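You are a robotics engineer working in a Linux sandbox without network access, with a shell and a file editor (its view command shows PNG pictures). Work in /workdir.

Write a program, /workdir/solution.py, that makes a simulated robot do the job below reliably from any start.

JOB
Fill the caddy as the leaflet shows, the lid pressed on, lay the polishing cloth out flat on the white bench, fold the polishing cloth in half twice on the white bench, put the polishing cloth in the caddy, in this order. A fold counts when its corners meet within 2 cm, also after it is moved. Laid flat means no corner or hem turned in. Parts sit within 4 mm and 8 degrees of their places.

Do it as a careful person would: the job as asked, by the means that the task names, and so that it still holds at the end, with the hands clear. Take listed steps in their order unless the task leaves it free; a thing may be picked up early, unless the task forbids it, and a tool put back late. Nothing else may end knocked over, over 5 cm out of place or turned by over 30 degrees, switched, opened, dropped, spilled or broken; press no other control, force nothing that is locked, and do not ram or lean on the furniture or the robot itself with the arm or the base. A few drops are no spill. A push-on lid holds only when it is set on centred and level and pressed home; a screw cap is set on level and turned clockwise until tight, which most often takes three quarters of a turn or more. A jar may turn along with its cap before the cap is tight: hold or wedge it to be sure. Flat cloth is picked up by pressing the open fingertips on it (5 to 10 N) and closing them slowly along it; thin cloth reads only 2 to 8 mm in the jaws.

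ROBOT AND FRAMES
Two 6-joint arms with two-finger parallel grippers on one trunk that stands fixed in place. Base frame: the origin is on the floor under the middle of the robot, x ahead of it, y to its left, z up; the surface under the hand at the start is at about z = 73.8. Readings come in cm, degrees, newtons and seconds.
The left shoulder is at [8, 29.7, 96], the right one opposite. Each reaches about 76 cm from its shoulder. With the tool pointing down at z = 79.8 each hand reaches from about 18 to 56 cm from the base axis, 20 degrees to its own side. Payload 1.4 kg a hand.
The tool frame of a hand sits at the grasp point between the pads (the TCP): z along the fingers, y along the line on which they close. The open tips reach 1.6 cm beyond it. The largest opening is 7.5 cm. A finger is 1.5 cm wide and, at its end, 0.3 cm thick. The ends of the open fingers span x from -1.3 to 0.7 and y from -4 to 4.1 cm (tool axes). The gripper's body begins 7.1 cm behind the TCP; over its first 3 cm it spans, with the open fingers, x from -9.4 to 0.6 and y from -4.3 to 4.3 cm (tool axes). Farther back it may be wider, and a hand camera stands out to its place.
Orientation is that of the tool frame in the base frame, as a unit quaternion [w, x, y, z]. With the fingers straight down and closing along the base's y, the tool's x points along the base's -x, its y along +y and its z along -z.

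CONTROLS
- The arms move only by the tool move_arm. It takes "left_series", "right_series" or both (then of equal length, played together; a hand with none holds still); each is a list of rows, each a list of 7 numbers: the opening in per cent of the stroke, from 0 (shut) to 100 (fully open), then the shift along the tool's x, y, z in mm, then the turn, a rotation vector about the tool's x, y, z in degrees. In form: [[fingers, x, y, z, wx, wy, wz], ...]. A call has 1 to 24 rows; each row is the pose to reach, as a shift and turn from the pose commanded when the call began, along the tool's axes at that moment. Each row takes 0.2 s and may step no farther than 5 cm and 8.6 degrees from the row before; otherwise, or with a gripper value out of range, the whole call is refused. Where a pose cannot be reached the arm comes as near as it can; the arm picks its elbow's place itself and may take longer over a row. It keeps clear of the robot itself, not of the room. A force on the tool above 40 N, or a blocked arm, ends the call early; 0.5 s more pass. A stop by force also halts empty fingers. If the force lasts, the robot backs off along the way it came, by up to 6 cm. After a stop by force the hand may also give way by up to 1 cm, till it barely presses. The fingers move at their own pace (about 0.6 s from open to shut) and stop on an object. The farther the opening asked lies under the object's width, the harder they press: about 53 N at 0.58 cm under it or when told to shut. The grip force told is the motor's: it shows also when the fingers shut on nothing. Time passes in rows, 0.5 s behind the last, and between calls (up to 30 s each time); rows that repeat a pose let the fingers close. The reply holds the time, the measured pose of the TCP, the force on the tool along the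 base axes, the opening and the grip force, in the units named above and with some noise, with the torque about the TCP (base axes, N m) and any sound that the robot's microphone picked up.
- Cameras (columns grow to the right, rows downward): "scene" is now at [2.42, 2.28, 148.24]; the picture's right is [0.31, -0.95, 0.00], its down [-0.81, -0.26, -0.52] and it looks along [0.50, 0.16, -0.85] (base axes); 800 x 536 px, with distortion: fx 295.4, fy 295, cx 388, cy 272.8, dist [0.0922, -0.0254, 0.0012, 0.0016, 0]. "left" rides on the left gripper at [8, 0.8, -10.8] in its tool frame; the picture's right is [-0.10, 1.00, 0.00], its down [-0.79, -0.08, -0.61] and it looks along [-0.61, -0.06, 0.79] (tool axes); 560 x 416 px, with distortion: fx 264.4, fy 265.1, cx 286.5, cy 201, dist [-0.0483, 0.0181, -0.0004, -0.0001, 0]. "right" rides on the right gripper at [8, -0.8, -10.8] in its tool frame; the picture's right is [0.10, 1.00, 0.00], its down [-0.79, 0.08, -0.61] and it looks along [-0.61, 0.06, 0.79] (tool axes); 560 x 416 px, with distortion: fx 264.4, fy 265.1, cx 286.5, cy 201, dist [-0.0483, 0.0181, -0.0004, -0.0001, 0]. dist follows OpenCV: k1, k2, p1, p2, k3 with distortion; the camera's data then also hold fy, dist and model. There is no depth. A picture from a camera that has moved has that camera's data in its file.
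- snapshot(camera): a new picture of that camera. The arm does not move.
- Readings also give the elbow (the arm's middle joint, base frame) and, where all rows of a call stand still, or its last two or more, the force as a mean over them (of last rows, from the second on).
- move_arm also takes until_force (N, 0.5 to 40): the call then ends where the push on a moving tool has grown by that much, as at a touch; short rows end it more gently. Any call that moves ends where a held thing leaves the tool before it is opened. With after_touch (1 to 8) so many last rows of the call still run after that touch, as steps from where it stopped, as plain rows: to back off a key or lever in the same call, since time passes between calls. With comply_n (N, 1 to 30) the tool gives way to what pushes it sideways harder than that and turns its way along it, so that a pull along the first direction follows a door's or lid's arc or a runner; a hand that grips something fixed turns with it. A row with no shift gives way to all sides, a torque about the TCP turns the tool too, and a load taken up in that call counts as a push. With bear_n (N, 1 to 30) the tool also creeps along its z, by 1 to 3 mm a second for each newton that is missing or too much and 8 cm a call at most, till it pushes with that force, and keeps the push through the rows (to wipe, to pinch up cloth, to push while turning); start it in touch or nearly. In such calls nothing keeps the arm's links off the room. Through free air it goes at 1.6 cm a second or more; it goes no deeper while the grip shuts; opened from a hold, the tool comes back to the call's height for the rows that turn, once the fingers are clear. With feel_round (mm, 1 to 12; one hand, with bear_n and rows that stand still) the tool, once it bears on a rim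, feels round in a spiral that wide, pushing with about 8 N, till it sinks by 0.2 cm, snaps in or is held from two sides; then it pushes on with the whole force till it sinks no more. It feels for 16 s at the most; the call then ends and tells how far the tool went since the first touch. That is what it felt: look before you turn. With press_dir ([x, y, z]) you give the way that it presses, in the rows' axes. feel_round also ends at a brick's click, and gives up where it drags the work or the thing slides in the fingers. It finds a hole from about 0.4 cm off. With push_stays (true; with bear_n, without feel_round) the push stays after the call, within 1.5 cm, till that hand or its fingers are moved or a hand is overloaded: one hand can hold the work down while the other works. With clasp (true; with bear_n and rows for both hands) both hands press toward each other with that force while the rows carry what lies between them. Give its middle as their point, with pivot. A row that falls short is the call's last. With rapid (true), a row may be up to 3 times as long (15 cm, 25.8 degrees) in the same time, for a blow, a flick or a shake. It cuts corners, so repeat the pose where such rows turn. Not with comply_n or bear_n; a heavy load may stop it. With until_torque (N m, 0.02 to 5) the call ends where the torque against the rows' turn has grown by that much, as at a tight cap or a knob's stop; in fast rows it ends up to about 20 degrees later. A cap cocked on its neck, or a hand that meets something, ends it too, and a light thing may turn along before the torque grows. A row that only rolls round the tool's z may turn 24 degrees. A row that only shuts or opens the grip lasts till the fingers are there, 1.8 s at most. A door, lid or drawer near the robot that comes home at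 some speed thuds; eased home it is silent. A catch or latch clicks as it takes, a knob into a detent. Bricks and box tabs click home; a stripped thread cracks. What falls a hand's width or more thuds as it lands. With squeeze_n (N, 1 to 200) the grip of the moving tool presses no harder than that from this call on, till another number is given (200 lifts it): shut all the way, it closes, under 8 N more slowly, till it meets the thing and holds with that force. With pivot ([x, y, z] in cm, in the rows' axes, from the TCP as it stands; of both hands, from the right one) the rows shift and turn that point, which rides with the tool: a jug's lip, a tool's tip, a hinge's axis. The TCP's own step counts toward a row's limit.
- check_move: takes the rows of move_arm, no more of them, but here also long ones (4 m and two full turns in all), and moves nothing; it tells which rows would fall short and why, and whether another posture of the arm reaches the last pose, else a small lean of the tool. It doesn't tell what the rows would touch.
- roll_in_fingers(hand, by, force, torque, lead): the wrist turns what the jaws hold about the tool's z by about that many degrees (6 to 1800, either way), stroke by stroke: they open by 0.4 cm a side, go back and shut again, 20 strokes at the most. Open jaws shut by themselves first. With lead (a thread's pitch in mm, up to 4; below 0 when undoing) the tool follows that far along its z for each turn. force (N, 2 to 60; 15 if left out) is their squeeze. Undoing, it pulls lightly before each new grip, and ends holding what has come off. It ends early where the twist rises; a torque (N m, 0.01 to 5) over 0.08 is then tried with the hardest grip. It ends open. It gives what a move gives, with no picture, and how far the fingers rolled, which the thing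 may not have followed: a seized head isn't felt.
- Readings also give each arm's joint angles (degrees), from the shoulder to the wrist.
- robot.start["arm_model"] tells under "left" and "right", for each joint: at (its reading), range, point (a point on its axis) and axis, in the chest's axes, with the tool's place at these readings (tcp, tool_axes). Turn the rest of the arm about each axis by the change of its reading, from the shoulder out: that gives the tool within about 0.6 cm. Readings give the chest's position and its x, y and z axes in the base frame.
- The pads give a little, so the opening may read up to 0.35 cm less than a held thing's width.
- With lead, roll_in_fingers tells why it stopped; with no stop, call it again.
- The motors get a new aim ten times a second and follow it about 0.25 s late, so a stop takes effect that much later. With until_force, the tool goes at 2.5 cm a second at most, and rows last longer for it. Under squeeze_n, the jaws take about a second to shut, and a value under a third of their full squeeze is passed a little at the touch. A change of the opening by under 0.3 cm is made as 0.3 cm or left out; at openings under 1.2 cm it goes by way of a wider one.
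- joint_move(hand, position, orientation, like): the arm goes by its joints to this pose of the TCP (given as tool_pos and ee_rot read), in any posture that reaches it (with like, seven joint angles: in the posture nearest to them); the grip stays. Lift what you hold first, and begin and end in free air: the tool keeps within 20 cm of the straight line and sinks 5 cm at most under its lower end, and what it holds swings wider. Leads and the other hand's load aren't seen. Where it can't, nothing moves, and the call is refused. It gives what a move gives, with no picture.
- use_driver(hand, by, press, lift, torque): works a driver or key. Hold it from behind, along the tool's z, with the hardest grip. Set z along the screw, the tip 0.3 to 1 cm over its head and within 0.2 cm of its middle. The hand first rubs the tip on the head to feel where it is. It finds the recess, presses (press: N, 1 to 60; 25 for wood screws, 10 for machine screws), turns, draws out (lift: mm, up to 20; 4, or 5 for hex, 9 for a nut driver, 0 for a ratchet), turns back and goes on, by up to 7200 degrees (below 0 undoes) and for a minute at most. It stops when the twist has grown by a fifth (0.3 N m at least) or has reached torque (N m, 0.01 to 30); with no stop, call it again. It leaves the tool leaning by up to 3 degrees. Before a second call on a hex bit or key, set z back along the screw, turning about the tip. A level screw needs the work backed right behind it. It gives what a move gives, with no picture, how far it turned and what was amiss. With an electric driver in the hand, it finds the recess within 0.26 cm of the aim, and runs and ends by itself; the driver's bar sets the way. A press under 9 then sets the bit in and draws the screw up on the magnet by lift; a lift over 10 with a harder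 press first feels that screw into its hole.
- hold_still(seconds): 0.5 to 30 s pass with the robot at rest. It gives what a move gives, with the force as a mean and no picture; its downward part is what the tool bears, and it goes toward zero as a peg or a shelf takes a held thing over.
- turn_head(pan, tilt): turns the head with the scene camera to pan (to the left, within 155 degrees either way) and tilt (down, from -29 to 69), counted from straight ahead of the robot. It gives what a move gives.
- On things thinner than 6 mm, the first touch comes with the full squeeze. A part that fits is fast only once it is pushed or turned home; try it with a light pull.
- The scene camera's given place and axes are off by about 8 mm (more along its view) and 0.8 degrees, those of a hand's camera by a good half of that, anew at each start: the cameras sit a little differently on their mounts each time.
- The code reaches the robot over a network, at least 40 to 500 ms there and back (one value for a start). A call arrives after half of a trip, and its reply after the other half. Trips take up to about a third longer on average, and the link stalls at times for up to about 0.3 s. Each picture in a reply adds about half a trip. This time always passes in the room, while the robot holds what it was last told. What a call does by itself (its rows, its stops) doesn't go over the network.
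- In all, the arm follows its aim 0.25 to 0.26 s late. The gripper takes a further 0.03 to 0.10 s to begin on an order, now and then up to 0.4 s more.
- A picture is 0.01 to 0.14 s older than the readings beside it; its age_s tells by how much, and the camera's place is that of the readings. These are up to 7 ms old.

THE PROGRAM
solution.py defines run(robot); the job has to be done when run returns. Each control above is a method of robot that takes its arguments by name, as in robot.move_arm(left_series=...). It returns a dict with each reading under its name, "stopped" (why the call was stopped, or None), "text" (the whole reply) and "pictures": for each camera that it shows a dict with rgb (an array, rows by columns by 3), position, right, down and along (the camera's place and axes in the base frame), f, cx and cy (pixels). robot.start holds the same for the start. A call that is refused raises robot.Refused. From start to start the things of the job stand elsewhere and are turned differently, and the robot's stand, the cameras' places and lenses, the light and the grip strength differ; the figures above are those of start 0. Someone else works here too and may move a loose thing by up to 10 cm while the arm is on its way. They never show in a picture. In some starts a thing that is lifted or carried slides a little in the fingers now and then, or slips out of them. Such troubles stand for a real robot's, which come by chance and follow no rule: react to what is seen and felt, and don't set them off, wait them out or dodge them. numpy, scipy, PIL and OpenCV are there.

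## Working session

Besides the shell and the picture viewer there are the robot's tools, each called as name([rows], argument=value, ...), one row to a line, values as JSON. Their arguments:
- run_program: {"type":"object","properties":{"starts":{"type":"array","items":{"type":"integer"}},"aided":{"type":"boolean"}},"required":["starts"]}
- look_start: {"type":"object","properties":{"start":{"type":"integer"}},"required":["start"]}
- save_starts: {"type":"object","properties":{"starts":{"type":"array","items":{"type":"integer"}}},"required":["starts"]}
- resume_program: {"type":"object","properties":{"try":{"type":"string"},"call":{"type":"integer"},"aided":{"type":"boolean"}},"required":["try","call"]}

Start 0 reads:
clock: 0.0
left_tool_pos: [29.27, 26.18, 95.97]
left_ee_rot: [-0.011, 0.001, 1.0, 0.009]
left_wrist_force: [-0.9, 0.9, 0.3]
left_wrist_torque: [0.01, 0.02, 0.0]
left_finger_gap: 7.49
left_finger_force: 0.1
left_joint angles: [8.3, 3.1, 0.0, 106.3, 72.0, 90.8, 8.2]
left_elbow: [9.4, 29.51, 122.41]
right_tool_pos: [27.23, -0.97, 96.11]
right_ee_rot: [0.001, -0.002, 1.0, 0.01]
right_wrist_force: [-1.1, 0.4, -0.4]
right_wrist_torque: [0.01, -0.02, -0.02]
right_finger_gap: 7.49
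right_finger_force: 0.1
right_joint angles: [48.3, 24.9, 0.0, 78.4, 75.8, 89.3, 48.1]
right_elbow: [14.69, -20.2, 119.91]
chest position: [0.0, 0.02, 95.99]
chest axes: [[1.0, 0.0, 0.0], [0.0, 1.0, 0.0], [0.0, 0.0, 1.0]]
head pan, tilt: [18.0, 58.6]
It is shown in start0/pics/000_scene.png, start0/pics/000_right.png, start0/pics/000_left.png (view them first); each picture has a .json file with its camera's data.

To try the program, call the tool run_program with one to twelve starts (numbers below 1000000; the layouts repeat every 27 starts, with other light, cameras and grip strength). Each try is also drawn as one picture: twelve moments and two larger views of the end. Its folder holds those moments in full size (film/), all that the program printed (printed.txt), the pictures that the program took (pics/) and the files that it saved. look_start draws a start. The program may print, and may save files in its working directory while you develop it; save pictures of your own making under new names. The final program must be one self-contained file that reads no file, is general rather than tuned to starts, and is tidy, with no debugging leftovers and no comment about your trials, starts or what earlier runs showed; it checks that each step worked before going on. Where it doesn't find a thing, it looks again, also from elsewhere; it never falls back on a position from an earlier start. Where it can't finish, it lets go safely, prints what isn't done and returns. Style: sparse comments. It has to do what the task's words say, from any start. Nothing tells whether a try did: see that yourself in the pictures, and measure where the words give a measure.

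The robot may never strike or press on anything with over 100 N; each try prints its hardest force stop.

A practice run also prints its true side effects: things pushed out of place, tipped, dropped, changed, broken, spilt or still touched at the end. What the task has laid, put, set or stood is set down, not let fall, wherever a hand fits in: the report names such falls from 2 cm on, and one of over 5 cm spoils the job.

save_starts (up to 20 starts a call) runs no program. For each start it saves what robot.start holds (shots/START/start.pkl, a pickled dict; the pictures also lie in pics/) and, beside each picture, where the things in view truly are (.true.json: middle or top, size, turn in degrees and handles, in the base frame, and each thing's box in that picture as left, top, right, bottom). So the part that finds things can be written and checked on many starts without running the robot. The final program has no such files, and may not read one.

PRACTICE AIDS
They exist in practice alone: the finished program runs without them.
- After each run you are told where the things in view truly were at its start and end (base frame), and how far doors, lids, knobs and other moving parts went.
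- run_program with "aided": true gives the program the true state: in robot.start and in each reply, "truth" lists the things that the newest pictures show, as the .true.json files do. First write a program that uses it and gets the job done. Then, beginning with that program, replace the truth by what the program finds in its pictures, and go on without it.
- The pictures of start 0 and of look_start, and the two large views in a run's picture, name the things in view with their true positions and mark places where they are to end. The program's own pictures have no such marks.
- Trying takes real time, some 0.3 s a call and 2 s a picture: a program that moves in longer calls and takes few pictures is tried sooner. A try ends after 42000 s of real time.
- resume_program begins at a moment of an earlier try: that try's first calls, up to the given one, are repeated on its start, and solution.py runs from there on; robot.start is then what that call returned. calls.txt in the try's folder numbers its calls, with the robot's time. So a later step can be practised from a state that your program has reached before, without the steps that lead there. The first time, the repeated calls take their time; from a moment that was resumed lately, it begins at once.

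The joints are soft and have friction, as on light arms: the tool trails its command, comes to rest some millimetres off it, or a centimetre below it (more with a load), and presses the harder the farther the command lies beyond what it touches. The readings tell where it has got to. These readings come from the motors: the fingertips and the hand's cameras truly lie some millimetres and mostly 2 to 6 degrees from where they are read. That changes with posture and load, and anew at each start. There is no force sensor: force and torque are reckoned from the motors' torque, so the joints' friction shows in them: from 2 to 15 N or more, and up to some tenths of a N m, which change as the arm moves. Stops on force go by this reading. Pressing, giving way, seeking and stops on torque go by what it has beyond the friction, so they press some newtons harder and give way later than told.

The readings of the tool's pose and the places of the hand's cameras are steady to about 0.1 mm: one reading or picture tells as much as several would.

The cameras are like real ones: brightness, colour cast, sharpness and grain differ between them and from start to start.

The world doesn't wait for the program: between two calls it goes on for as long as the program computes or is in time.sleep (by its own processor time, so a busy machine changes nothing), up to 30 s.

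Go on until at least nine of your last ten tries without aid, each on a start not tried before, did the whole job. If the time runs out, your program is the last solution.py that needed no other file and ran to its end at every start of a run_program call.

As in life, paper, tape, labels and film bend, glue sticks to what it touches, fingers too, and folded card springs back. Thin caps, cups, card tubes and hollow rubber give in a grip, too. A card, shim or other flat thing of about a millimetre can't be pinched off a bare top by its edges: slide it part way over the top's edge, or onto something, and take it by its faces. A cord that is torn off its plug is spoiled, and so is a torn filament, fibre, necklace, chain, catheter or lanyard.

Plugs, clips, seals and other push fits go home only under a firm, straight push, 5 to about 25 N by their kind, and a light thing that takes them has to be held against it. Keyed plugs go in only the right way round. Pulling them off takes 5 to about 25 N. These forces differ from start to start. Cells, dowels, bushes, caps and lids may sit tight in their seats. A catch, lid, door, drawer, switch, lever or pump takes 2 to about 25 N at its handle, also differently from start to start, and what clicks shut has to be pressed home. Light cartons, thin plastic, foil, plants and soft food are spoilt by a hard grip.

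```bash
cd /workdir; ls -laR . | head -50; cat start0/pics/*.json; nproc; free -g; python3 -c "import cv2, numpy, scipy; print(cv2.__version__, numpy.__version__, scipy.__version__)"
```

```text
.:
total 16
drwxr-xr-x  4 agent agent 4096 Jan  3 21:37 .
drwxr-xr-x 22 root  root  4096 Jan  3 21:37 ..
drwxr-xr-x  2 agent agent 4096 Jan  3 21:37 pics
drwxr-xr-x  3 agent agent 4096 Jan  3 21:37 start0

./pics:
total 8
drwxr-xr-x 2 agent agent 4096 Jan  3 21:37 .
drwxr-xr-x 4 agent agent 4096 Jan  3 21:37 ..

./start0:
total 12
drwxr-xr-x 3 agent agent 4096 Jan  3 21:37 .
drwxr-xr-x 4 agent agent 4096 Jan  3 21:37 ..
drwxr-xr-x 2 agent agent 4096 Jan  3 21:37 pics

./start0/pics:
total 1224
drwxr-xr-x 2 agent agent   4096 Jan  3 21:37 .
drwxr-xr-x 3 agent agent   4096 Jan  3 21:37 ..
-rw-r--r-- 1 agent agent    275 Jan  1  1970 000_left.json
-rw-r--r-- 1 agent agent 319933 Jan  1  1970 000_left.png
-rw-r--r-- 1 agent agent    275 Jan  1  1970 000_right.json
-rw-r--r-- 1 agent agent 364471 Jan  1  1970 000_right.png
-rw-r--r-- 1 agent agent    272 Jan  1  1970 000_scene.json
-rw-r--r-- 1 agent agent 541406 Jan  1  1970 000_scene.png
{"position": [21.61, 26.71, 106.92], "right": [0.0988, 0.995, 0.014], "down": [0.8001, -0.0878, 0.5934], "along": [0.5916, -0.0475, -0.8048], "f": 264.4, "cx": 286.5, "cy": 201.0, "fy": 265.1, "dist": [-0.0483, 0.0181, -0.0004, -0.0001, 0], "model": "radial", "age_s": 0.118}{"position": [19.31, -1.97, 107.02], "right": [-0.1003, 0.9948, 0.0196], "down": [0.7857, 0.0671, 0.615], "along": [0.6105, 0.0771, -0.7882], "f": 264.4, "cx": 286.5, "cy": 201.0, "fy": 265.1, "dist": [-0.0483, 0.0181, -0.0004, -0.0001, 0], "model": "radial", "age_s": 0.093}{"position": [2.42, 2.28, 148.24], "right": [0.3087, -0.9512, 0.0], "down": [-0.8114, -0.2633, -0.5217], "along":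 [0.4963, 0.1611, -0.8531], "f": 295.4, "cx": 388.0, "cy": 272.8, "fy": 295.0, "dist": [0.0922, -0.0254, 0.0012, 0.0016, 0], "model": "radial", "age_s": 0.088}2
               total        used        free      shared  buff/cache   available
Mem:               3           0           3           0           0           3
Swap:              0           0           0
4.12.0 2.3.5 1.16.1
```

View /workdir/start0/pics/000_scene.png

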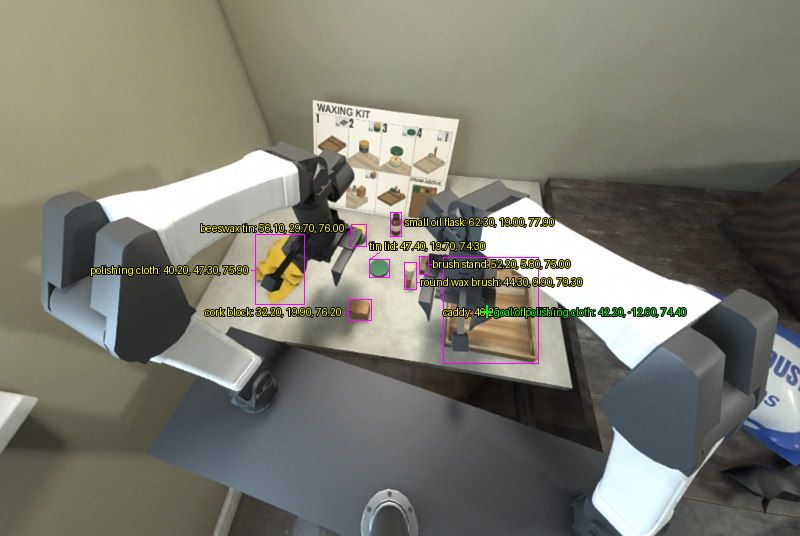

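View /workdir/start0/pics/000_right.png

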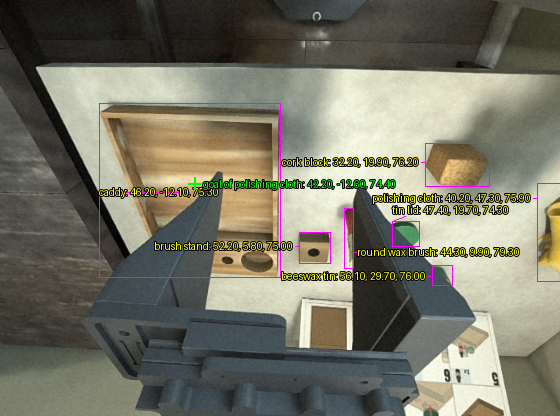

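View /workdir/start0/pics/000_left.png

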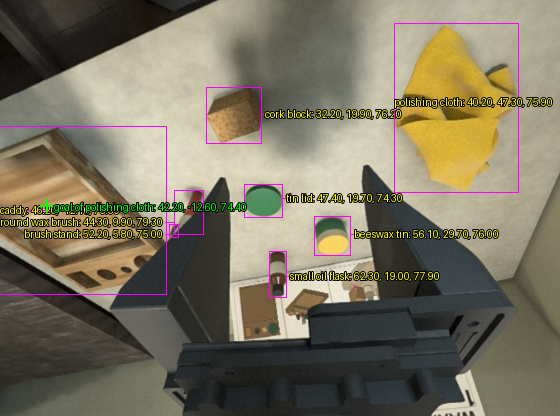

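save_starts(starts=[0,1,2,3,4,5,6,7,8,9,10,11,12,13,14,15,16,17,18,19])

```text
shots/0: start.pkl, pics/000_scene.true.json, pics/000_right.true.json, pics/000_left.true.json
shots/1: start.pkl, pics/000_scene.true.json, pics/000_right.true.json, pics/000_left.true.json
shots/2: start.pkl, pics/000_scene.true.json, pics/000_right.true.json, pics/000_left.true.json
shots/3: start.pkl, pics/000_scene.true.json, pics/000_right.true.json, pics/000_left.true.json
shots/4: start.pkl, pics/000_scene.true.json, pics/000_right.true.json, pics/000_left.true.json
shots/5: start.pkl, pics/000_scene.true.json, pics/000_right.true.json, pics/000_left.true.json
shots/6: start.pkl, pics/000_scene.true.json, pics/000_right.true.json, pics/000_left.true.json
shots/7: start.pkl, pics/000_scene.true.json, pics/000_right.true.json, pics/000_left.true.json
shots/8: start.pkl, pics/000_scene.true.json, pics/000_right.true.json, pics/000_left.true.json
shots/9: start.pkl, pics/000_scene.true.json, pics/000_right.true.json, pics/000_left.true.json
shots/10: start.pkl, pics/000_scene.true.json, pics/000_right.true.json, pics/000_left.true.json
shots/11: start.pkl, pics/000_scene.true.json, pics/000_right.true.json, pics/000_left.true.json
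shots/12: start.pkl, pics/000_scene.true.json, pics/000_right.true.json, pics/000_left.true.json
shots/13: start.pkl, pics/000_scene.true.json, pics/000_right.true.json, pics/000_left.true.json
shots/14: start.pkl, pics/000_scene.true.json, pics/000_right.true.json, pics/000_left.true.json
shots/15: start.pkl, pics/000_scene.true.json, pics/000_right.true.json, pics/000_left.true.json
shots/16: start.pkl, pics/000_scene.true.json, pics/000_right.true.json, pics/000_left.true.json
shots/17: start.pkl, pics/000_scene.true.json, pics/000_right.true.json, pics/000_left.true.json
shots/18: start.pkl, pics/000_scene.true.json, pics/000_right.true.json, pics/000_left.true.json
shots/19: start.pkl, pics/000_scene.true.json, pics/000_right.true.json, pics/000_left.true.json
```

```bash
cd /workdir; ls -R shots | head -40; for f in shots/0/pics/*.true.json; do echo $f; cat $f; echo; done
```

```text
shots:
0
1
10
11
12
13
14
15
16
17
18
19
2
3
4
5
6
7
8
9

shots/0:
pics
start.pkl

shots/0/pics:
000_left.json
000_left.png
000_left.true.json
000_right.json
000_right.png
000_right.true.json
000_scene.json
000_scene.png
000_scene.true.json

shots/1:
pics
start.pkl
shots/0/pics/000_left.true.json
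{"time_s": 0.0, "things": [{"name": "caddy", "centre": [46.2, -12.1, 75.3], "size": [21.4, 29.4, 3.0], "yaw": -82.0, "tilt": 0, "foot_top_z": [73.8, 76.8], "box": [-8, 126, 166, 294]}, {"name": "beeswax tin", "centre": [56.1, 29.7, 76.0], "size": [5.4, 5.4, 4.4], "yaw": 144.0, "tilt": 0, "foot_top_z": [73.8, 78.2], "box": [314, 216, 350, 255]}, {"name": "round wax brush", "centre": [44.3, 9.9, 79.3], "size": [3.0, 3.0, 11.0], "yaw": -113.0, "tilt": 0, "foot_top_z": [73.8, 84.8], "box": [174, 190, 203, 234]}, {"name": "small oil flask", "centre": [62.3, 19.0, 77.9], "size": [3.2, 3.2, 8.3], "yaw": -163.0, "tilt": 0, "foot_top_z": [73.8, 82.1], "box": [269, 251, 286, 297]}, {"name": "cork block", "centre": [32.2, 19.9, 76.2], "size": [3.6, 5.0, 4.8], "yaw": 8.0, "tilt": 0, "foot_top_z": [73.8, 78.6], "box": [206, 87, 261, 143]}, {"name": "tin lid", "centre": [47.4, 19.7, 74.3], "size": [6.0, 5.9, 1.1], "yaw": -8.0, "tilt": 0, "foot_top_z": [73.8, 74.9], "box": [244, 184, 282, 217]}, {"name": "polishing cloth", "centre": [40.2, 47.3, 75.9], "corners": [[48.3, 49.0, 78.1], [35.2, 53.2, 75.5], [27.5, 44.0, 73.9], [38.1, 39.5, 74.7]], "top_z": 79.5, "own_corners": [[43.9, 43.3, 73.9], [48.3, 48.9, 75.6], [37.1, 49.9, 78.7], [27.5, 44.0, 73.9]], "lies_open": 0.22, "box": [394, 23, 518, 192]}, {"name": "white bench", "top": [57.0, 19.7, 73.8], "size": [94.5, 67.8], "yaw": -81.0}, {"name": "caddy", "top": [42.2, -12.6, 74.4], "size": [19.6, 19.6], "yaw": -82.0}, {"name": "brush stand", "centre": [52.2, 5.8, 75.0], "size": [5.0, 5.0, 2.4], "yaw": -81.0, "tilt": 0, "foot_top_z": [73.8, 76.2], "box": [169, 224, 178, 237]}]}
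shots/0/pics/000_right.true.json
{"time_s": 0.0, "things": [{"name": "caddy", "centre": [46.2, -12.1, 75.3], "size": [21.4, 29.4, 3.0], "yaw": -82.0, "tilt": 0, "foot_top_z": [73.8, 76.8], "box": [99, 103, 280, 277]}, {"name": "beeswax tin", "centre": [56.1, 29.7, 76.0], "size": [5.4, 5.4, 4.4], "yaw": 144.0, "tilt": 0, "foot_top_z": [73.8, 78.2], "box": [432, 265, 452, 285]}, {"name": "round wax brush", "centre": [44.3, 9.9, 79.3], "size": [3.0, 3.0, 11.0], "yaw": -113.0, "tilt": 0, "foot_top_z": [73.8, 84.8], "box": [344, 208, 353, 268]}, {"name": "small oil flask", "centre": [62.3, 19.0, 77.9], "size": [3.2, 3.2, 8.3], "yaw": -163.0, "tilt": 0, "foot_top_z": [73.8, 82.1]}, {"name": "cork block", "centre": [32.2, 19.9, 76.2], "size": [3.6, 5.0, 4.8], "yaw": 8.0, "tilt": 0, "foot_top_z": [73.8, 78.6], "box": [425, 143, 489, 186]}, {"name": "tin lid", "centre": [47.4, 19.7, 74.3], "size": [6.0, 5.9, 1.1], "yaw": -8.0, "tilt": 0, "foot_top_z": [73.8, 74.9], "box": [392, 221, 419, 246]}, {"name": "polishing cloth", "centre": [40.2, 47.3, 75.9], "corners": [[48.3, 49.0, 78.1], [35.2, 53.2, 75.5], [27.5, 44.0, 73.9], [38.1, 39.5, 74.7]], "top_z": 79.5, "own_corners": [[43.9, 43.3, 73.9], [48.3, 48.9, 75.6], [37.1, 49.9, 78.7], [27.5, 44.0, 73.9]], "lies_open": 0.22, "box": [537, 183, 580, 281]}, {"name": "white bench", "top": [57.0, 19.7, 73.8], "size": [94.5, 67.8], "yaw": -81.0}, {"name": "caddy", "top": [42.2, -12.6, 74.4], "size": [19.6, 19.6], "yaw": -82.0}, {"name": "brush stand", "centre": [52.2, 5.8, 75.0], "size": [5.0, 5.0, 2.4], "yaw": -81.0, "tilt": 0, "foot_top_z": [73.8, 76.2], "box": [299, 232, 330, 263]}]}
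shots/0/pics/000_scene.true.json
{"time_s": 0.0, "things": [{"name": "caddy", "centre": [46.2, -12.1, 75.3], "size": [21.4, 29.4, 3.0], "yaw": -82.0, "tilt": 0, "foot_top_z": [73.8, 76.8], "box": [443, 257, 538, 363]}, {"name": "beeswax tin", "centre": [56.1, 29.7, 76.0], "size": [5.4, 5.4, 4.4], "yaw": 144.0, "tilt": 0, "foot_top_z": [73.8, 78.2], "box": [351, 224, 366, 246]}, {"name": "round wax brush", "centre": [44.3, 9.9, 79.3], "size": [3.0, 3.0, 11.0], "yaw": -113.0, "tilt": 0, "foot_top_z": [73.8, 84.8], "box": [404, 262, 416, 289]}, {"name": "small oil flask", "centre": [62.3, 19.0, 77.9], "size": [3.2, 3.2, 8.3], "yaw": -163.0, "tilt": 0, "foot_top_z": [73.8, 82.1], "box": [390, 212, 401, 236]}, {"name": "cork block", "centre": [32.2, 19.9, 76.2], "size": [3.6, 5.0, 4.8], "yaw": 8.0, "tilt": 0, "foot_top_z": [73.8, 78.6], "box": [348, 299, 371, 320]}, {"name": "tin lid", "centre": [47.4, 19.7, 74.3], "size": [6.0, 5.9, 1.1], "yaw": -8.0, "tilt": 0, "foot_top_z": [73.8, 74.9], "box": [369, 259, 389, 277]}, {"name": "polishing cloth", "centre": [40.2, 47.3, 75.9], "corners": [[48.3, 49.0, 78.1], [35.2, 53.2, 75.5], [27.5, 44.0, 73.9], [38.1, 39.5, 74.7]], "top_z": 79.5, "own_corners": [[43.9, 43.3, 73.9], [48.3, 48.9, 75.6], [37.1, 49.9, 78.7], [27.5, 44.0, 73.9]], "lies_open": 0.22, "box": [255, 234, 304, 304]}, {"name": "white bench", "top": [57.0, 19.7, 73.8], "size": [94.5, 67.8], "yaw": -81.0}, {"name": "caddy", "top": [42.2, -12.6, 74.4], "size": [19.6, 19.6], "yaw": -82.0}, {"name": "brush stand", "centre": [52.2, 5.8, 75.0], "size": [5.0, 5.0, 2.4], "yaw": -81.0, "tilt": 0, "foot_top_z": [73.8, 76.2], "box": [419, 256, 428, 274]}]}
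```

save_starts(starts=[20,21,22,23,24,25,26,27,28,29,30,31,32,33,34,35,36,37,38,39])

```text
shots/20: start.pkl, pics/000_scene.true.json, pics/000_right.true.json, pics/000_left.true.json
shots/21: start.pkl, pics/000_scene.true.json, pics/000_right.true.json, pics/000_left.true.json
shots/22: start.pkl, pics/000_scene.true.json, pics/000_right.true.json, pics/000_left.true.json
shots/23: start.pkl, pics/000_scene.true.json, pics/000_right.true.json, pics/000_left.true.json
shots/24: start.pkl, pics/000_scene.true.json, pics/000_right.true.json, pics/000_left.true.json
shots/25: start.pkl, pics/000_scene.true.json, pics/000_right.true.json, pics/000_left.true.json
shots/26: start.pkl, pics/000_scene.true.json, pics/000_right.true.json, pics/000_left.true.json
shots/27: start.pkl, pics/000_scene.true.json, pics/000_right.true.json, pics/000_left.true.json
shots/28: start.pkl, pics/000_scene.true.json, pics/000_right.true.json, pics/000_left.true.json
shots/29: start.pkl, pics/000_scene.true.json, pics/000_right.true.json, pics/000_left.true.json
shots/30: start.pkl, pics/000_scene.true.json, pics/000_right.true.json, pics/000_left.true.json
shots/31: start.pkl, pics/000_scene.true.json, pics/000_right.true.json, pics/000_left.true.json
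shots/32: start.pkl, pics/000_scene.true.json, pics/000_right.true.json, pics/000_left.true.json
shots/33: start.pkl, pics/000_scene.true.json, pics/000_right.true.json, pics/000_left.true.json
shots/34: start.pkl, pics/000_scene.true.json, pics/000_right.true.json, pics/000_left.true.json
shots/35: start.pkl, pics/000_scene.true.json, pics/000_right.true.json, pics/000_left.true.json
shots/36: start.pkl, pics/000_scene.true.json, pics/000_right.true.json, pics/000_left.true.json
shots/37: start.pkl, pics/000_scene.true.json, pics/000_right.true.json, pics/000_left.true.json
shots/38: start.pkl, pics/000_scene.true.json, pics/000_right.true.json, pics/000_left.true.json
shots/39: start.pkl, pics/000_scene.true.json, pics/000_right.true.json, pics/000_left.true.json
```

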